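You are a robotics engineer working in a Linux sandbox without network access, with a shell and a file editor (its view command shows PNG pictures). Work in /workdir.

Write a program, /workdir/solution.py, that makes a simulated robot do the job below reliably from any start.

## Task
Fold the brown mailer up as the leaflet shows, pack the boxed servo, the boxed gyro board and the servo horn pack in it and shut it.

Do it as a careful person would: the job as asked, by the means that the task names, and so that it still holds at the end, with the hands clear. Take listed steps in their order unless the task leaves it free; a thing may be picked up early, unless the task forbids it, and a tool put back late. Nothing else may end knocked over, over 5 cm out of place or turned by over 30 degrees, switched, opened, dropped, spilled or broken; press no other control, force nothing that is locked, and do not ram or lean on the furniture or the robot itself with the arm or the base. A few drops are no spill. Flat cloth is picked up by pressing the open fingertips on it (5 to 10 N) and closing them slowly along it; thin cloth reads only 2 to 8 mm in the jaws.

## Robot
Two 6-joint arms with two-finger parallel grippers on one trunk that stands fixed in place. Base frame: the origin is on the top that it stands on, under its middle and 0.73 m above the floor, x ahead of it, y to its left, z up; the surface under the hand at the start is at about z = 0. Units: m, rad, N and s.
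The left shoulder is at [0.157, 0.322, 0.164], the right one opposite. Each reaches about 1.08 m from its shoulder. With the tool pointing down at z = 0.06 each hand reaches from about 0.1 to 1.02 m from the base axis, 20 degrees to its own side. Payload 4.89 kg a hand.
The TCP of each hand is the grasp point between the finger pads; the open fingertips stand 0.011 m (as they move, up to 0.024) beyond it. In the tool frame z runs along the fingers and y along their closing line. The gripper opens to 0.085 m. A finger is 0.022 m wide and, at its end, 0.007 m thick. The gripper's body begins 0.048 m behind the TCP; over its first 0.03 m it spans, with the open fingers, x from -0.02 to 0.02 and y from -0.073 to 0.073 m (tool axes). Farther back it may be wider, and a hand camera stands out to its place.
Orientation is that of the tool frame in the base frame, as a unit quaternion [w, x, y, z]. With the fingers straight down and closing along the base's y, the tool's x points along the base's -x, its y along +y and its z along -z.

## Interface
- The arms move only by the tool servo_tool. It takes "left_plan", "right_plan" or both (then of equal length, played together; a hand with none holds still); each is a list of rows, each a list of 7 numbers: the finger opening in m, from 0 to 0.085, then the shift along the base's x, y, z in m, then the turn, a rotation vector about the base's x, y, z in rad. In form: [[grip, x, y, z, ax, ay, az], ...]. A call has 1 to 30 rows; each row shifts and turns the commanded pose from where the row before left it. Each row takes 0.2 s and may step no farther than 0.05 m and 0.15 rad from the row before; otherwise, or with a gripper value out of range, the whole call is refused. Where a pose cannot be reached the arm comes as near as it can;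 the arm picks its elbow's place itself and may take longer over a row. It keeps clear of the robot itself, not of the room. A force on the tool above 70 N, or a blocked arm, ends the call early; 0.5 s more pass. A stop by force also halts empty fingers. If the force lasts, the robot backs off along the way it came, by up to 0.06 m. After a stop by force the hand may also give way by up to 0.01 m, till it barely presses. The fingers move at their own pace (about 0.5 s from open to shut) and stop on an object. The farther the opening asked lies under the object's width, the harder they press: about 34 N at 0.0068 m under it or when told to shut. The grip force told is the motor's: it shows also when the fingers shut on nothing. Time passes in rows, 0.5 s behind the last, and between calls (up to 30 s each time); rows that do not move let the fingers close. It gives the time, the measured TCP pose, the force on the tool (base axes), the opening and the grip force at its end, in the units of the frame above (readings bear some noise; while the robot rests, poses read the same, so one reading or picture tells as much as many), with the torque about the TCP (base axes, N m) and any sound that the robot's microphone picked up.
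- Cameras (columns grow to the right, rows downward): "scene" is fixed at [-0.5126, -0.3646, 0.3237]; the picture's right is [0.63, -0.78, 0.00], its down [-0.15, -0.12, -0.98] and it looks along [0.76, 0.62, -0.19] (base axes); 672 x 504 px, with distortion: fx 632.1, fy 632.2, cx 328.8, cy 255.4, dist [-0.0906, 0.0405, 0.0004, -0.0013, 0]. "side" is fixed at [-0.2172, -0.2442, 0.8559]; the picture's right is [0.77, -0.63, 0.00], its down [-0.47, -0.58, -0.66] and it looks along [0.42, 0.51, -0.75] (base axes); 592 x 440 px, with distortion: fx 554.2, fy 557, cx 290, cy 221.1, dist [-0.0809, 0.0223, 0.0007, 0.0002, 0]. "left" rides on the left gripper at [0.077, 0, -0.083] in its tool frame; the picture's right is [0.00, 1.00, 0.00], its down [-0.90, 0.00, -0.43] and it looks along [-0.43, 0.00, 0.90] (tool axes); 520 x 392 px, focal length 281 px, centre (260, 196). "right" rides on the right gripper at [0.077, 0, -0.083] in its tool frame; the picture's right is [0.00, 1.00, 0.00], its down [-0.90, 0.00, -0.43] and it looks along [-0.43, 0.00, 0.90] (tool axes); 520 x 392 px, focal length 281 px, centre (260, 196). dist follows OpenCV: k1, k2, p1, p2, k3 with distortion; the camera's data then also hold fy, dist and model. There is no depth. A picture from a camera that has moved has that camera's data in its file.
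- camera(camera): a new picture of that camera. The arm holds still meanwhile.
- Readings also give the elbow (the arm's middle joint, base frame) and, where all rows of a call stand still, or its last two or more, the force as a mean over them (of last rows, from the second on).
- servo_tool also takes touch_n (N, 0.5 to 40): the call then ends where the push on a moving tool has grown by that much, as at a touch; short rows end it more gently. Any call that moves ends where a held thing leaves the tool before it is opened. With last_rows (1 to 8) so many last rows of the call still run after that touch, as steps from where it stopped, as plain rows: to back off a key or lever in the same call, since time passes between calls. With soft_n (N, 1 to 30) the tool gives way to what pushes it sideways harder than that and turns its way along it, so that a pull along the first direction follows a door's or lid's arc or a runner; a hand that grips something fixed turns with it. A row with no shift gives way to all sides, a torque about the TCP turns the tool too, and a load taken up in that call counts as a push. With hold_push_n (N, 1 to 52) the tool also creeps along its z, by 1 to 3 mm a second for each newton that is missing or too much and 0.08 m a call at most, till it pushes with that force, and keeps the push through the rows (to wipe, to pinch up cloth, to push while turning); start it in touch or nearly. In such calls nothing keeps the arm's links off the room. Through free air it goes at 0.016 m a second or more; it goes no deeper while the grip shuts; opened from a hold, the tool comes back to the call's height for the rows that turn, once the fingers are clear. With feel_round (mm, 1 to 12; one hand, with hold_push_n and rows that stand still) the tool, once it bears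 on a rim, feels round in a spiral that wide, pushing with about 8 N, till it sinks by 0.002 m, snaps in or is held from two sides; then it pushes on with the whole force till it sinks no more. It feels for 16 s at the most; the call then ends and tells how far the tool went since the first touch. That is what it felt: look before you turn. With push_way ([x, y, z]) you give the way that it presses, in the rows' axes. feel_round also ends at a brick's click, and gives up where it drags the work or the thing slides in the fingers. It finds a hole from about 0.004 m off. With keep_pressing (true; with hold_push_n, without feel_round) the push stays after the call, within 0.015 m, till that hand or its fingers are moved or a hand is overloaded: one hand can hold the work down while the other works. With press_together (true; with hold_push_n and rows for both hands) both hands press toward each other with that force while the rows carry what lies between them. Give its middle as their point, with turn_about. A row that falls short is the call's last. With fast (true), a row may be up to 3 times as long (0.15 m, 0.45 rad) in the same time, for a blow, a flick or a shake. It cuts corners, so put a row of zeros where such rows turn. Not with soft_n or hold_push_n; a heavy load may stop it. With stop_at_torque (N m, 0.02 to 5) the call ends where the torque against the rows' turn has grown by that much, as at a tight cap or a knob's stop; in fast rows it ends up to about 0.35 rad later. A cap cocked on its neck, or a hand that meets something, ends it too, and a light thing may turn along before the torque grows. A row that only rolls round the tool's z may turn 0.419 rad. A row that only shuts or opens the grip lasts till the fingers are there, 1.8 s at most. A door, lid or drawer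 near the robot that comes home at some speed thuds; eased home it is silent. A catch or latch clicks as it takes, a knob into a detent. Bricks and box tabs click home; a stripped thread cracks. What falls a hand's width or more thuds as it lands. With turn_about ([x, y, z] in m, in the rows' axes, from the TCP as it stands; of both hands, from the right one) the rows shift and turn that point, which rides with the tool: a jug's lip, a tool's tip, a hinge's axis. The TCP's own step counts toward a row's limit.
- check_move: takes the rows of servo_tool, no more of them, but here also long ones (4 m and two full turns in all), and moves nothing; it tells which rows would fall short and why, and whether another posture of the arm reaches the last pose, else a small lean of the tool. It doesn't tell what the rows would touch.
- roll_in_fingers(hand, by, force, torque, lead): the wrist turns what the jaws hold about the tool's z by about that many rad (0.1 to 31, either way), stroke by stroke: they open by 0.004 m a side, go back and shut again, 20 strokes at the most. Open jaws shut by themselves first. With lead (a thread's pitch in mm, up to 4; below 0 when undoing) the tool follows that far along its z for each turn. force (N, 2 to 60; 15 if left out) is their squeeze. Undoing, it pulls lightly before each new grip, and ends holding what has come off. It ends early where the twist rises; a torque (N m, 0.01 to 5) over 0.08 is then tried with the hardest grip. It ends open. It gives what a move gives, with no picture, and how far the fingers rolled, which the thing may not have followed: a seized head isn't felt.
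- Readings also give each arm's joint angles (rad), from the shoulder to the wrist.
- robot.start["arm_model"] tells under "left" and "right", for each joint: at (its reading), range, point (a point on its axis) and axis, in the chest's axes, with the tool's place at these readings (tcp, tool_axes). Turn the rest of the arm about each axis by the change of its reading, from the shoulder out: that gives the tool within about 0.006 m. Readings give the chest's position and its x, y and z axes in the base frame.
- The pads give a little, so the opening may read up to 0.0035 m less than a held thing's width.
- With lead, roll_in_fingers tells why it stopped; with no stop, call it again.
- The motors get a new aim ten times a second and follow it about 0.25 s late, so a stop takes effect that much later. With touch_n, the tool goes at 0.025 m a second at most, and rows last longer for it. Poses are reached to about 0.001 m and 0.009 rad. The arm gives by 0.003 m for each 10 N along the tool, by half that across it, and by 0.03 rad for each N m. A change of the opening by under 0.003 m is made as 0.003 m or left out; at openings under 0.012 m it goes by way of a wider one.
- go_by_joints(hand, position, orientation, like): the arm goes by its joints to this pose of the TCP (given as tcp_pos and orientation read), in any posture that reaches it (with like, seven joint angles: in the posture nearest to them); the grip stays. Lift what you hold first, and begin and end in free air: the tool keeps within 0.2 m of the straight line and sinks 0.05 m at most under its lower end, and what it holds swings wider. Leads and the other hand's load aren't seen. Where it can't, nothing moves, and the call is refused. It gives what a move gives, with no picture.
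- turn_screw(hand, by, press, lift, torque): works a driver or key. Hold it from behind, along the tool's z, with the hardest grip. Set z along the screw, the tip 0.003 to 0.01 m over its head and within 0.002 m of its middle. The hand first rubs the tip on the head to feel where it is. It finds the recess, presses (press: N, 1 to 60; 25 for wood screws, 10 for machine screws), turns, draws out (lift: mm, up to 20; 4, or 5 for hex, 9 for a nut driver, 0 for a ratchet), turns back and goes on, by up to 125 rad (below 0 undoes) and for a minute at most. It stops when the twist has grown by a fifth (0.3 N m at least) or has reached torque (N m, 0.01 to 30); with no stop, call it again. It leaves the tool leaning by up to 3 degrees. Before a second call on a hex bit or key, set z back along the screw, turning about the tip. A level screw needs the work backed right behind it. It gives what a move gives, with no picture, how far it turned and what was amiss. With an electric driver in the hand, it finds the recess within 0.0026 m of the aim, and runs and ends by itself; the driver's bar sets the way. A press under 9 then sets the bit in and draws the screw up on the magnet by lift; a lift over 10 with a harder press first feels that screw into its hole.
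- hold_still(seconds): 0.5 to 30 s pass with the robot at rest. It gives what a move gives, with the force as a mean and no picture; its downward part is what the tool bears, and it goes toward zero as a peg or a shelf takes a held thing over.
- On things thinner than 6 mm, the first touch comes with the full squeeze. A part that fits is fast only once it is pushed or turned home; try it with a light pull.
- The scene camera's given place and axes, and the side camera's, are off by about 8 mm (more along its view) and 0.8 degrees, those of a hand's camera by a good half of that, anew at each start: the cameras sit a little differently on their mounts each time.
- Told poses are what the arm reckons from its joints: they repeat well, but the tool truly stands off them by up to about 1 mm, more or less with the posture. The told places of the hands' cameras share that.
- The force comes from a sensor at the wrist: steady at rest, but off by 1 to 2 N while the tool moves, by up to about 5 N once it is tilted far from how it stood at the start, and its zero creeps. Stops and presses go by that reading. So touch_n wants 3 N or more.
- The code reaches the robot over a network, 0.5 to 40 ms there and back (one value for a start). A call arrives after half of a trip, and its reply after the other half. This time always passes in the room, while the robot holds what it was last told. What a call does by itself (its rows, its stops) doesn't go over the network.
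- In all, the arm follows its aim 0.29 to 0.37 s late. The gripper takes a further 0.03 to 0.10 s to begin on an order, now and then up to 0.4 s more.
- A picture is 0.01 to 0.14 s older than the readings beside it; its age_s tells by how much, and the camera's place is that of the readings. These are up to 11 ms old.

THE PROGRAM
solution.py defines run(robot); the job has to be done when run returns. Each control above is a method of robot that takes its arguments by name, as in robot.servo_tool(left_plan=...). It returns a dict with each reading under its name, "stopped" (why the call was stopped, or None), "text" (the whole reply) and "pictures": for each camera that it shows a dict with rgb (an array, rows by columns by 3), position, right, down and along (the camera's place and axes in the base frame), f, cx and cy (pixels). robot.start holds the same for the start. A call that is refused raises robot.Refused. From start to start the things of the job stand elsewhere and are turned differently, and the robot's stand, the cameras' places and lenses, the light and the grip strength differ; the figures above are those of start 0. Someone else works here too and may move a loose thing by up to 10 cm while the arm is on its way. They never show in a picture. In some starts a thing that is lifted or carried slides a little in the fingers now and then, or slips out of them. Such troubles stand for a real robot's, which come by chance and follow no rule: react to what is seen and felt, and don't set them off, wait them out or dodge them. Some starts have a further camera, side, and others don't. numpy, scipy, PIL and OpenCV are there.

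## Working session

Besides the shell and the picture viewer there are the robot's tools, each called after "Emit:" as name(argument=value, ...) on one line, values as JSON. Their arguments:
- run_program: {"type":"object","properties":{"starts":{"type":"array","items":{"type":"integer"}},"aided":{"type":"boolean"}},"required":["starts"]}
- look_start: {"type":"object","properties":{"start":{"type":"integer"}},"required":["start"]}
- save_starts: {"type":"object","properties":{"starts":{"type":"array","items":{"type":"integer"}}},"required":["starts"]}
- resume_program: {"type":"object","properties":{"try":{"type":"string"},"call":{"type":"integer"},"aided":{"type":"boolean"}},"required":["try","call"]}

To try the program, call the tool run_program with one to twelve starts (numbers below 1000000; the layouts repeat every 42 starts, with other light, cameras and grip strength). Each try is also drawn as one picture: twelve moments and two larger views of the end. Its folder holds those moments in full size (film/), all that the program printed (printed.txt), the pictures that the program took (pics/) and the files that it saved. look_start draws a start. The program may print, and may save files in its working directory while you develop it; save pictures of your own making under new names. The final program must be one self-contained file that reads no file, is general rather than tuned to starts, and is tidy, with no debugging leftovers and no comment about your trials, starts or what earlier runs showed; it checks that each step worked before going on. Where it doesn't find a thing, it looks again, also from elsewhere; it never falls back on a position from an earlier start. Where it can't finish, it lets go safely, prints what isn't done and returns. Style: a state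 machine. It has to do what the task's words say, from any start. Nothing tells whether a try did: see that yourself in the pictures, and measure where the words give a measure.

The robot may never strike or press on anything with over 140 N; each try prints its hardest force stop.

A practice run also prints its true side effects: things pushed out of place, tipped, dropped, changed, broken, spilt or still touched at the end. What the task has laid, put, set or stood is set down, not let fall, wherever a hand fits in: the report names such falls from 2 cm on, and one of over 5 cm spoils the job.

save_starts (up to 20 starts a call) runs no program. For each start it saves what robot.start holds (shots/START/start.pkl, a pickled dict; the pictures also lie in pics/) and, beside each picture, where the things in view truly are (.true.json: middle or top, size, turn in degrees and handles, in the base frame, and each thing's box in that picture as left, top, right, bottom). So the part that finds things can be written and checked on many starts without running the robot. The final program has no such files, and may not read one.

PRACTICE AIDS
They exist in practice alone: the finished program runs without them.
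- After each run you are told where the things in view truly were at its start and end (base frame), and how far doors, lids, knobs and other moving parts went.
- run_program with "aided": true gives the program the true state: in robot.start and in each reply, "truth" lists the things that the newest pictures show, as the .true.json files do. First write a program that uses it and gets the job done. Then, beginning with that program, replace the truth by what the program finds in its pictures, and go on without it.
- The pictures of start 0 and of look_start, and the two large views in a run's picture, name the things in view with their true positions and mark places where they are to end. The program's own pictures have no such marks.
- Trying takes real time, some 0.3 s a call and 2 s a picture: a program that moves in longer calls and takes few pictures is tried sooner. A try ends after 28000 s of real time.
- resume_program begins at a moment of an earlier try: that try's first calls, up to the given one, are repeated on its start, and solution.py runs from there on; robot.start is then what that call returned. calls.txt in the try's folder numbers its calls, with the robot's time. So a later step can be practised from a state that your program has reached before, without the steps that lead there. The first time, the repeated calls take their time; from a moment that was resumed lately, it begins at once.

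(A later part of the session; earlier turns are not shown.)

```bash
cd /workdir; wc -l parts/* exp/*.py; cat mk.sh; cat parts/p1_geometry.py
```

```text
   228 parts/p1_geometry.py
   349 parts/p2_arms.py
   461 parts/p3_strokes.py
   276 parts/p4_fit.py
    91 parts/p5_pictures.py
   110 parts/p6_room.py
   233 parts/p7_find.py
    79 parts/p8_eyes.py
   321 parts/p9_work.py
   282 parts/pa_job.py
   107 exp/aid.py
    11 exp/bk.py
    18 exp/c2.py
    12 exp/c3.py
    12 exp/chk.py
    20 exp/cnt.py
    11 exp/d1.py
    18 exp/d2.py
   105 exp/dev.py
    35 exp/draw.py
    40 exp/ds.py
    13 exp/e1.py
    29 exp/e2.py
    27 exp/e3.py
    29 exp/e4.py
    22 exp/e5.py
    33 exp/e6.py
    24 exp/e7.py
    14 exp/e8.py
     3 exp/ed.py
    67 exp/f1.py
    39 exp/f2.py
    21 exp/f3.py
    54 exp/f4.py
    17 exp/f9.py
    60 exp/fitcol.py
    24 exp/fitpole.py
    42 exp/fm.py
    39 exp/fm2.py
     8 exp/g1.py
    17 exp/g2.py
    24 exp/h1.py
    24 exp/h2.py
    26 exp/kin.py
    15 exp/ld.py
     9 exp/leaf.py
    37 exp/lg.py
    61 exp/lib0.py
    60 exp/mock.py
    30 exp/pl.py
    21 exp/r1.py
    13 exp/r2.py
    26 exp/r3.py
    17 exp/r4.py
    40 exp/s1.py
    59 exp/st.py
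    15 exp/t1.py
    28 exp/t2.py
    43 exp/var.py
    30 exp/why.py
    10 exp/x1.py
    12 exp/x2.py
  4001 total
#!/bin/bash
cd /workdir; cat parts/p[1-9a-c]_*.py "$@" > solution.py; python3 -m py_compile solution.py
"""Fold a mailer, pack three boxed parts in it and shut it, with two arms.

Lengths are in metres in the base frame. Places on the mailer are in millimetres in its own
frame: X to its right, Y toward the lid, Z up, from the middle of its base.
"""
import heapq
import itertools
from collections import Counter, namedtuple
from functools import cached_property, lru_cache

import cv2
import numpy as np
from scipy.linalg import block_diag
from scipy.optimize import least_squares
from scipy.spatial import cKDTree
from scipy.spatial.distance import cdist
from scipy.spatial.transform import Rotation

MM = 0.001
DEG = np.pi / 180
UP = np.array([0.0, 0.0, 1.0])
HANDS = ("left", "right")
FAR_AWAY = np.array([[9.0, 9.0, 9.0]])


class Trouble(Exception):
    """A step did not work."""


class NoWay(Trouble):
    """No plan was found for a step."""


# ---------------------------------------------------------------- geometry

def unit(v):
    v = np.asarray(v, float)
    return v / np.linalg.norm(v)


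def turn(rotvec):
    return cv2.Rodrigues(np.asarray(rotvec, float))[0]


def turn_between(first, second):
    return Rotation.from_matrix(second @ first.T).as_rotvec()


def wrap(angle):
    return (angle + np.pi) % (2 * np.pi) - np.pi


def heading(angle):
    return np.array([np.cos(angle), np.sin(angle), 0.0])


def other(hand):
    return "left" if hand == "right" else "right"


def tool_axes(camera_side, lean=0.0, toward=0.0):
    """Fingers down with the camera toward one heading, then the wrist leant toward another."""
    x = heading(camera_side)
    upright = np.column_stack([x, np.cross(-UP, x), -UP])
    return turn(lean * heading(toward + np.pi / 2)) @ upright


def dots(a, b, step):
    count = max(2, int(np.ceil(np.linalg.norm(np.subtract(b, a)) / step)) + 1)
    return np.linspace(a, b, count)


def lifted(flat, height):
    return np.column_stack([flat, np.full(len(flat), height)])


def thinned(points, step):
    return np.unique(np.round(points / step), axis=0) * step


class Placed:
    """A thing that lies on the table, with a frame of its own."""

    def __init__(self, centre, yaw):
        self.centre = np.array([centre[0], centre[1], 0.0])
        self.yaw = float(yaw)

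    @cached_property
    def axes(self):
        return turn(self.yaw * UP)

    def world(self, points):
        return self.centre + np.asarray(points, float) @ self.axes.T * MM

    def local(self, points):
        return (np.asarray(points, float) - self.centre) @ self.axes / MM

    def place(self, pose):
        """A pose of its own frame, in the base frame."""
        return self.centre + self.axes @ pose[0], self.axes @ pose[1]

    def apart(self, another):
        """How far it lies from another place, with a turn counted as the way of a point 17 cm out."""
        return np.hypot(np.linalg.norm(self.centre - another.centre), 0.17 * wrap(self.yaw - another.yaw))


def fill_outline(outline, step):
    """Points along the rim of a polygon and on a grid within it."""
    outline = np.asarray(outline, np.float32)
    rim = [dots(a, b, step)[:-1] for a, b in zip(outline, np.roll(outline, -1, 0))]
    low, high = outline.min(0), outline.max(0)
    grid = [(x, y) for x in np.arange(low[0], high[0], step) for y in np.arange(low[1], high[1], step)
            if cv2.pointPolygonTest(outline, (float(x), float(y)), True) > step / 2]
    return np.vstack(rim + [np.reshape(grid, (-1, 2))])


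# ---------------------------------------------------------------- the mailer

CARD = 3.0
WALL_Y = 56.5
EAR_X = 90.0
SIDE_X = 93.2
TOP_X = 156.3
INNER_X = 163.1
LID_Y = 119.6
WING_X = 82.0
FLAP_Y = 229.1
FRONT_EDGE = -118.5
FLAP_EDGE = 285.0
SIDE_EDGE = 222.0


def mirrored(half):
    return half + [(-x, y) for x, y in reversed(half)]


def panel_table():
    """Each panel's parent, a point of its crease, the way it extends and its flat outline."""
    table = {
        "base": (None, (0, 0), (0, 0), mirrored([(SIDE_X, -WALL_Y), (SIDE_X, WALL_Y)])),
        "front": ("base", (0, -WALL_Y), (0, -1),
                  mirrored([(3, -109), (8, -112.5), (10, FRONT_EDGE), (EAR_X, FRONT_EDGE), (EAR_X, -WALL_Y)])),
        "back": ("base", (0, WALL_Y), (0, 1), mirrored([(EAR_X, WALL_Y), (EAR_X, LID_Y)])),
        "lid": ("back", (0, LID_Y), (0, 1), mirrored([(WING_X, LID_Y), (WING_X, FLAP_Y)])),
        "flap": ("lid", (0, FLAP_Y), (0, 1),
                 mirrored([(77, FLAP_Y), (77, 265), (75, 274), (68, 282), (57, FLAP_EDGE)])),
    }
    ear = [(EAR_X, 59), (137, 59), (140, 62), (140, 102), (117, 115), (EAR_X, 117)]
    wing = [(WING_X, 120.5), (100, 126), (113, 136), (125, 150), (135, 166), (135, 203), (WING_X, 222)]
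    for side, s in (("left", -1), ("right", 1)):
        for name, parent, crease, outline in (
                ("front ear", "front", EAR_X, [(x, -y) for x, y in ear]),
                ("back ear", "back", EAR_X, ear),
                ("wing", "lid", WING_X, wing),
                ("outer", "base", SIDE_X, [(SIDE_X, -57.5), (TOP_X, -57.5), (TOP_X, 57.5), (SIDE_X, 57.5)]),
                ("top", side + " outer", TOP_X, [(TOP_X, -53.5), (INNER_X, -53.5), (INNER_X, 53.5), (TOP_X, 53.5)]),
                ("inner", side + " top", INNER_X, [(INNER_X, -53.5), (SIDE_EDGE, -51), (SIDE_EDGE, 51), (INNER_X, 53.5)])):
            table[f"{side} {name}"] = (parent, (s * crease, 0), (s, 0), [(s * x, y) for x, y in outline])
    return table


PANELS = panel_table()
PANEL_DOTS = {name: fill_outline(panel[3], 10.0) for name, panel in PANELS.items()}
SIDES = {"left": -1, "right": 1}


def side_panels(side):
    return tuple(f"{side} {name}" for name in ("outer", "top", "inner"))


def panel_frames(folds):
    """For fold angles in degrees, the turn and shift that take each panel from flat to its place."""
    frames = {}
    for name, (parent, crease, way, _) in PANELS.items():
        if parent is None:
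            frames[name] = (np.eye(3), np.zeros(3))
            continue
        pivot = np.array([*crease, CARD / 2])
        fold = turn(np.array([way[1], -way[0], 0.0]) * folds.get(name, 0.0) * DEG)
        axes, shift = frames[parent]
        frames[name] = (axes @ fold, axes @ (pivot - fold @ pivot) + shift)
    return frames


def on_panel(folds, name, flat_point):
    axes, shift = panel_frames(folds)[name]
    return axes @ np.asarray(flat_point, float) + shift


def card_dots(folds, without=()):
    """Points all over the folded panels, in the mailer's frame."""
    frames = panel_frames(folds)
    return np.vstack([lifted(flat, CARD / 2) @ frames[name][0].T + frames[name][1]
                      for name, flat in PANEL_DOTS.items() if name not in without])


class Mailer(Placed):
    """Where the mailer lies and how far each crease is folded."""

    def __init__(self, centre, yaw, folds=None):
        super().__init__(centre, yaw)
        self.folds = {name: 0.0 for name in PANELS} | dict(folds or {})

    def cloud(self):
        return self.world(card_dots(self.folds))


# ---------------------------------------------------------------- the boxed parts

# Each part's size in mm, and its range of hues in degrees (warm is 0, green 90).
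PARTS = {
    "servo horn pack": ((50, 36, 17), (33, 66)),
    "boxed gyro board": ((54, 38, 17), (70, 135)),
    "boxed servo": ((58, 42, 20), (150, 220)),
}
BOX_CORNERS = np.array([(x, y, z) for x in np.linspace(-0.5, 0.5, 5) for y in np.linspace(-0.5, 0.5, 4) for z in (0.0, 1.0)])


class Part(Placed):
    """A boxed part that lies with its length along its own X, at some height above the table."""

    def __init__(self, name, centre, yaw, floor=0.0):
        super().__init__(centre, yaw)
        self.name, self.floor = name, floor
        self.size = np.array(PARTS[name][0], float)

    def cloud(self):
        return self.world(BOX_CORNERS * self.size) + self.floor * UP
```

```bash
cd /workdir; cat parts/p5_pictures.py parts/p7_find.py
```

```text
# ---------------------------------------------------------------- pictures

SIGHT_LINE = unit([-0.24, 0, 0.97])
FIELD_OF_VIEW = np.array([0.88, 0.66])
CARD_WARMTH = 0.48
MOUNT_SPREAD = np.array([0.003, 0.003, 0.004, 0.006, 0.006, 0.006])


def camera_pose(pose):
    return pose[0] + pose[1] @ CAMERA_PLACE, pose[1] @ CAMERA_AXES


def unblocked(eye, points, shapes):
    """Which points can be seen from the eye past all the balls."""
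    centres = (shapes[:, :3] - eye).astype(np.float32)
    apart = np.linalg.norm(centres, axis=1) > shapes[:, 3] + 0.025
    centres, radii = centres[apart], shapes[apart, 3] + 0.003
    far = np.linalg.norm(points - eye, axis=1, keepdims=True).astype(np.float32)
    toward = ((points - eye) / far).astype(np.float32) @ centres.T
    along = np.clip(toward, 0, far)
    return np.all(along * (along - 2 * toward) > (radii ** 2 - (centres ** 2).sum(1)).astype(np.float32), axis=1)


def in_view(camera, points, shapes):
    seen = (points - camera[0]) @ camera[1]
    return np.all(np.abs(seen[:, :2]) < FIELD_OF_VIEW * seen[:, 2:], axis=1) & unblocked(camera[0], points, shapes)


def view_poses(target, distance, slants):
    """TCP poses that aim the hand's camera at a target, from each (tilt, bearing) in degrees."""
    for tilt, bearing in slants:
        back = np.cos(tilt * DEG) * UP + np.sin(tilt * DEG) * heading(bearing * DEG)
        for side in range(0, 360, 20):
            upright = tool_axes(side * DEG)
            axis = np.cross(upright @ SIGHT_LINE, -back)
            axes = turn(axis / np.sinc(np.arcsin(np.linalg.norm(axis)) / np.pi)) @ upright
            yield target + distance * back - axes @ CAMERA_PLACE, axes


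class Picture:
    """A hand camera's picture, with the parts that the robot itself hides."""

    def __init__(self, hand, data, shapes):
        self.hand = hand
        self.rgb = np.asarray(data["rgb"])
        self.told = np.array(data["position"]), np.column_stack([data["right"], data["down"], data["along"]])
        self.focal, self.middle = data["f"], np.array([data["cx"], data["cy"]]) - 0.5
        self.mount(np.zeros(6))
        self.shade = np.log(cv2.GaussianBlur(self.rgb.astype(np.float32), (0, 0), 0.7) + 6)
        self.grey = self.shade.mean(2)
        rows, columns = self.rgb.shape[:2]
        self.pixels = np.dstack(np.meshgrid(np.arange(columns), np.arange(rows))).astype(np.float32)
        coarse = self.eye + 2 * self.rays(self.pixels[2::4, 2::4])
        clear = unblocked(self.eye, coarse.reshape(-1, 3), shapes).reshape(coarse.shape[:2]).astype(np.uint8)
        self.clear = cv2.erode(cv2.resize(clear, (columns, rows), interpolation=cv2.INTER_NEAREST), np.ones((9, 9)))

    def mount(self, error):
        """Sets how far the camera sits off its told place and axes."""
        self.eye, self.axes = self.told[0] + self.told[1] @ error[:3], self.told[1] @ turn(error[3:])

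    def balance(self, grey):
        """Sets how warm and how green each pixel is beside the table's grey."""
        red, green, blue = np.moveaxis(self.shade - grey, 2, 0)
        self.warm, self.green = np.float32(red - blue), np.float32(green - (red + blue) / 2)
        self.card = self.warm / CARD_WARMTH
        self.votes = np.clip(4 * self.card - 2, -1, 1) * self.clear

    def project(self, points):
        seen = (np.asarray(points) - self.eye) @ self.axes
        return np.where(seen[..., 2:] > 0.02, self.middle + self.focal * seen[..., :2] / seen[..., 2:], -999.0)

    def rays(self, pixels):
        flat = (np.asarray(pixels, float) - self.middle) / self.focal
        return np.concatenate([flat, np.ones_like(flat[..., :1])], -1) @ self.axes.T

    def ground(self, pixels, height=0.0):
        rays = self.rays(pixels)
        return self.eye + rays * (height - self.eye[2]) / np.minimum(rays[..., 2:], -1e-3)

    def shows(self, pixels):
        return sample(self.clear, pixels, cv2.INTER_NEAREST) > 0


def sample(image, pixels, way=cv2.INTER_LINEAR):
    """The image's values at an array of pixels; zero beyond its rim."""
    pixels = np.asarray(pixels, np.float32)
    rows = pixels.reshape(-1, pixels.shape[-2] if pixels.ndim > 2 else 1, 2)
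    values = cv2.remap(image, rows, None, way, borderMode=cv2.BORDER_CONSTANT)
    return values.reshape(pixels.shape[:-1] + image.shape[2:])


# ---------------------------------------------------------------- finding the mailer

def rim_of(outline, step):
    """Points along a flat outline, and the outline's direction at each."""
    corners = np.array(outline, float)
    points, ways = [], []
    for a, b in zip(corners, np.roll(corners, -1, 0)):
        count = max(1, round(np.linalg.norm(b - a) / step))
        points.append(a + (np.arange(count)[:, None] + 0.5) / count * (b - a))
        ways.append(np.tile(unit(b - a), (count, 1)))
    return np.vstack(points), np.vstack(ways)


def crease_numbers():
    """For each rim point, the number of the panel on whose crease it lies; 0 on a cut edge."""
    numbers = np.zeros(len(RIM_DOTS), int)
    for number, (name, (parent, crease, way, outline)) in list(enumerate(PANELS.items()))[1:]:
        across = np.array([way[1], way[0]])
        ends = [np.dot(corner, across) for corner in outline if np.dot(np.subtract(corner, crease), way) == 0]
        numbers[np.isin(RIM_OWNERS, [number, NAMES.index(parent)]) & (np.abs((RIM_DOTS - crease) @ way) < 0.1)
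                & (RIM_DOTS @ across > min(ends)) & (RIM_DOTS @ across < max(ends))] = number
    return numbers


def panel_map():
    """Which panel lies at each square millimetre of the flat blank."""
    chart = np.full((2 * MAP_MIDDLE, 2 * MAP_MIDDLE), 255, np.uint8)
    for number, panel in enumerate(PANELS.values()):
        cv2.fillPoly(chart, [np.int32(np.round(panel[3])) + MAP_MIDDLE], number)
    return chart


def lineage(name):
    return [name] + lineage(PANELS[name][0]) if name else []


NAMES = list(PANELS)
MAP_MIDDLE = 300
RIMS = [rim_of(panel[3], 5.0) for panel in PANELS.values()]
RIM_DOTS, RIM_WAYS = (np.vstack(column) for column in zip(*RIMS))
RIM_OWNERS = np.repeat(np.arange(len(RIMS)), [len(points) for points, _ in RIMS])
RIM_CREASES = crease_numbers()
PANEL_MAP = panel_map()
CARRIED_BY = np.array([[name in lineage(panel) for name in NAMES] for panel in NAMES])
CREASE_DOTS = lifted([panel[1] for panel in PANELS.values()], CARD / 2)
CREASE_AXES = lifted([(way[1], -way[0]) for _, _, way, _ in PANELS.values()], 0.0)
Edges = namedtuple("Edges", "numbers depths pixels normals")


class Model:
    """The mailer's panels and their rims, in the base frame."""

    def __init__(self, mailer):
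        self.mailer = mailer
        axes, shifts = zip(*panel_frames(mailer.folds).values())
        self.axes, self.origins = mailer.axes @ np.array(axes), mailer.world(shifts)
        self.ways = np.einsum("nij,nj->ni", self.axes[RIM_OWNERS, :, :2], RIM_WAYS)

    def place(self, panels, flat_points):
        return self.origins[panels] + np.einsum("...ij,...j->...i", self.axes[panels], flat_points) * MM

    def rim(self, depths, numbers=slice(None)):
        """Rim points at some depth (mm) from the outer face."""
        return self.place(RIM_OWNERS[numbers], lifted(RIM_DOTS[numbers], depths))

    def slopes(self, points, numbers):
        """How rim points move with the mailer's x, y and yaw, and with each fold by the degree."""
        panels = np.arange(len(NAMES))
        hinges = np.einsum("nij,nj->ni", self.axes, CREASE_AXES) * DEG
        folding = np.cross(hinges, points[:, None] - self.place(panels, CREASE_DOTS)) * CARRIED_BY[RIM_OWNERS[numbers], :, None]
        sliding = np.broadcast_to(np.eye(3)[:2], (len(points), 2, 3))
        return np.concatenate([sliding, np.cross(UP, points - self.mailer.centre)[:, None], folding], axis=1)

    def exposed(self, eye, points):
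        """Which points no panel hides from the eye."""
        near = (points - self.origins[:, None]) @ self.axes / MM
        rays = (eye - points) / np.linalg.norm(eye - points, axis=1, keepdims=True) @ self.axes
        way = (CARD / 2 - near[..., 2]) / np.where(np.abs(rays[..., 2]) < 1e-6, 1e-6, rays[..., 2])
        cells = np.clip(np.round(near[..., :2] + way[..., None] * rays[..., :2]) + MAP_MIDDLE, 0, 2 * MAP_MIDDLE - 1).astype(int)
        return ~np.any((way > 3) & (PANEL_MAP[cells[..., 1], cells[..., 0]] == np.arange(len(NAMES))[:, None]), axis=0)

    def silhouette(self, picture):
        mask = np.zeros(picture.clear.shape, np.uint8)
        for number, panel in enumerate(PANELS.values()):
            pixels = picture.project(self.place(number, np.vstack([lifted(panel[3], depth) for depth in (0.0, CARD)])))
            if pixels.min() > -998:
                cv2.fillConvexPoly(mask, cv2.convexHull(np.int32(pixels * 16)), 1, shift=4)
        return mask

    def edges(self, picture):
        """The rim points that a picture shows against the background, and those that it shows against card."""
        outer, middle, inner = (picture.project(self.rim(depth)) for depth in (0.0, CARD / 2, CARD))
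        along = picture.project(self.rim(CARD / 2) + self.ways * MM) - middle
        length = np.linalg.norm(along, axis=1)
        normals = along[:, ::-1] * [1, -1] / np.maximum(length, 1e-6)[:, None]
        usable = (length > 0.4 * np.median(length)) & picture.shows(middle + 6 * normals) & picture.shows(middle - 6 * normals)
        covered, found = self.silhouette(picture), []
        for outward in (normals, -normals):
            deep = ((inner - outer) * outward).sum(1) > 0
            pixels = np.where(deep[:, None], inner, outer)
            probes = pixels[:, None] + outward[:, None] * np.array([2, 4, 7])[:, None]
            free = usable & np.all(sample(covered, probes, cv2.INTER_NEAREST) == 0, axis=1)
            found.append((np.flatnonzero(free), CARD * deep[free], pixels[free], outward[free]))
        outline = Edges(*(np.concatenate(column) for column in zip(*found)))
        bent = np.abs([self.mailer.folds[name] for name in NAMES])[RIM_CREASES] > 25
        usable &= ((RIM_CREASES == 0) | (bent & (RIM_CREASES == RIM_OWNERS))) & self.exposed(picture.eye, self.rim(CARD / 2))
        usable[outline.numbers] = False
        return outline, Edges(np.flatnonzero(usable), np.full(usable.sum(), CARD / 2), middle[usable], normals[usable])


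def profiles(image, edges, reach):
    """The image across each edge in steps of half a pixel, evened out along the edge."""
    across = edges.pixels[:, None] + edges.normals[:, None] * np.arange(-reach, reach + 0.1, 0.5)[:, None]
    along = edges.normals[:, None, ::-1] * [1, -1]
    return sum(sample(image, across + way * along) for way in (-1.5, 0, 1.5)) / 3


def outline_strength(picture, edges, reach):
    """How clearly the card's colour ends at each step across the edges; about 1 at a clear one."""
    card = profiles(picture.card, edges, reach + 2)
    return (card[:, :-8] + card[:, 2:-6] - card[:, 6:-2] - card[:, 8:]) / 1.2 * (card[:, :-8] > 0.4)


def inner_strength(picture, edges, reach):
    """How clearly a step in the shade or a dark line runs at each step across the edges; about 1 at a clear one."""
    grey = profiles(picture.grey, edges, reach + 2.5)
    step, line = grey[:, 2:-8] - grey[:, 8:-2], np.maximum(grey[:, :-10] + grey[:, 10:] - 2 * grey[:, 5:-5], 0)
    return np.hypot(step, 0.7 * line) / 0.2


def match(strength, edges, reach):
    """The edges that were found within reach, at the pixels where they are."""
    offsets = np.arange(-reach - 1, reach + 1.1, 0.5)
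    best = (strength * (1 - 0.3 * (offsets / reach) ** 2))[:, 2:-2].argmax(1) + 2
    window = best[:, None] + np.arange(-2, 3)
    near = np.take_along_axis(strength, window, 1)
    weights = np.maximum(near - 0.5 * near[:, 2:3], 1e-5)
    shifts = (weights * offsets[window]).sum(1) / weights.sum(1)
    found = edges._replace(pixels=edges.pixels + edges.normals * shifts[:, None])
    return Edges(*(column[near[:, 2] > 0.45] for column in found))


# How to find each kind of edge, and how much one point of it counts.
EDGE_KINDS = ((outline_strength, 0.08), (inner_strength, 0.02))
PLACE_SPREAD = (0.01, 0.01, 0.06)
Finding = namedtuple("Finding", "mailer agreement count mounts")


class Mounts:
    """What is known of how the hands' cameras sit: their errors, and how sure these are."""

    def __init__(self, errors=None, sureness=None):
        self.errors = np.zeros(12) if errors is None else errors
        self.sureness = np.diag(np.tile(MOUNT_SPREAD, 2) ** -2.0) if sureness is None else sureness

    def fix(self, pictures):
        for picture in pictures:
            picture.mount(self.errors.reshape(2, 6)[HANDS.index(picture.hand)])


def edge_misses(picture, model, edges):
    """By how many pixels the model misses found edges, and how that changes with the model and the cameras' errors."""
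    points = model.rim(edges.depths, edges.numbers)
    seen, pixels = (points - picture.eye) @ picture.axes, picture.project(points)
    pull = np.column_stack([edges.normals, -(edges.normals * seen[:, :2]).sum(1) / seen[:, 2]]) * picture.focal / seen[:, 2:]
    cameras = np.zeros((len(points), 2, 6))
    cameras[:, HANDS.index(picture.hand)] = np.hstack([-pull, np.cross(pull, seen)])
    slopes = np.einsum("npi,ni->np", model.slopes(points, edges.numbers), pull @ picture.axes.T)
    return ((pixels - edges.pixels) * edges.normals).sum(1), np.hstack([slopes, cameras.reshape(-1, 12)])


def fit_mailer(pictures, mailer, mounts, spreads, reaches=(9, 4, 2.5)):
    """Moves the mailer, its folds (each within its spread in degrees) and the cameras onto the edges in the pictures."""
    own = 3 + len(NAMES)
    firmness = block_diag(np.diag(np.array([*PLACE_SPREAD, *(spreads.get(name, 0.3) for name in NAMES)]) ** -2.0), mounts.sureness)
    start = np.array([*mailer.centre[:2], mailer.yaw, *(mailer.folds[name] for name in NAMES), *mounts.errors])

    def model_at(values):
        Mounts(values[own:]).fix(pictures)
        return Model(Mailer(values[:2], values[2], dict(zip(NAMES, values[3:own]))))

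    values, model = start, model_at(start)
    for reach in reaches:
        sought, matches = 0, []
        for picture in pictures:
            for kind, edges in enumerate(model.edges(picture)[:1 + (reach < 5)]):
                sought += len(edges.numbers) * (kind == 0)
                if len(edges.numbers):
                    matches.append((picture, kind, match(EDGE_KINDS[kind][0](picture, edges, reach + 1), edges, reach)))
        for _ in range(3):
            sureness, pull, agreeing = firmness.copy(), firmness @ (start - values), 0
            for picture, kind, edges in matches:
                misses, slopes = edge_misses(picture, model, edges)
                weighted = slopes.T * EDGE_KINDS[kind][1] / (1 + (misses / (0.3 * reach)) ** 2)
                sureness += weighted @ slopes
                pull -= weighted @ misses
                agreeing += (np.abs(misses) < 1.5).sum() * (kind == 0)
            values = values + np.linalg.solve(sureness, pull)
            model = model_at(values)
    learned = Mounts(values[own:], np.linalg.inv(np.linalg.inv(sureness)[own:, own:]))
    return Finding(model.mailer, agreeing / max(60, sought), sought, learned)


def support(pictures, mailer):
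    """How well a shape of the mailer explains the card's colour and the edges in the pictures, in rim points."""
    model, total = Model(mailer), 0.0
    for picture in pictures:
        area = (np.linalg.norm(picture.eye - mailer.centre) / picture.focal / MM) ** 2
        total += area * cv2.mean(picture.votes * model.silhouette(picture))[0] * picture.votes.size / 150
        for (strength, _), edges in zip(EDGE_KINDS, model.edges(picture)):
            if len(edges.numbers):
                total += (np.clip(strength(picture, edges, 1).max(1), 0, 1) - 0.55).sum()
    return total


def search_mailer(pictures, mailer, spread, turns):
    """The place within spread, and the turn among these, at which the mailer covers the most card colour."""
    body = mailer.local(mailer.cloud())[::9]
    hull = RIM_DOTS[::5]
    around = lifted(np.vstack([hull + 16 * heading(angle)[:2] for angle in np.arange(6) * np.pi / 3]), 0.0)
    around = around[cKDTree(mailer.local(mailer.cloud())[:, :2]).query(around[:, :2])[0] > 14][::2]
    shifts = lifted(np.dstack(np.meshgrid(*[np.arange(-spread, spread + 0.001, 0.01)] * 2)).reshape(-1, 2), 0.0)
    votes = [cv2.GaussianBlur(picture.votes, (0, 0), 2) for picture in pictures]
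    best = (-np.inf, None)
    for angle in turns:
        trial = Mailer(mailer.centre, mailer.yaw + angle * DEG, mailer.folds)
        scores = sum(sign * sample(vote, picture.project(trial.world(points) + shifts[:, None])).mean(1)
                     for picture, vote in zip(pictures, votes) for points, sign in ((body, 1), (around, -0.5)))
        if scores.max() > best[0]:
            best = scores.max(), Mailer(trial.centre + shifts[scores.argmax()], trial.yaw, trial.folds)
    return best[1]
```

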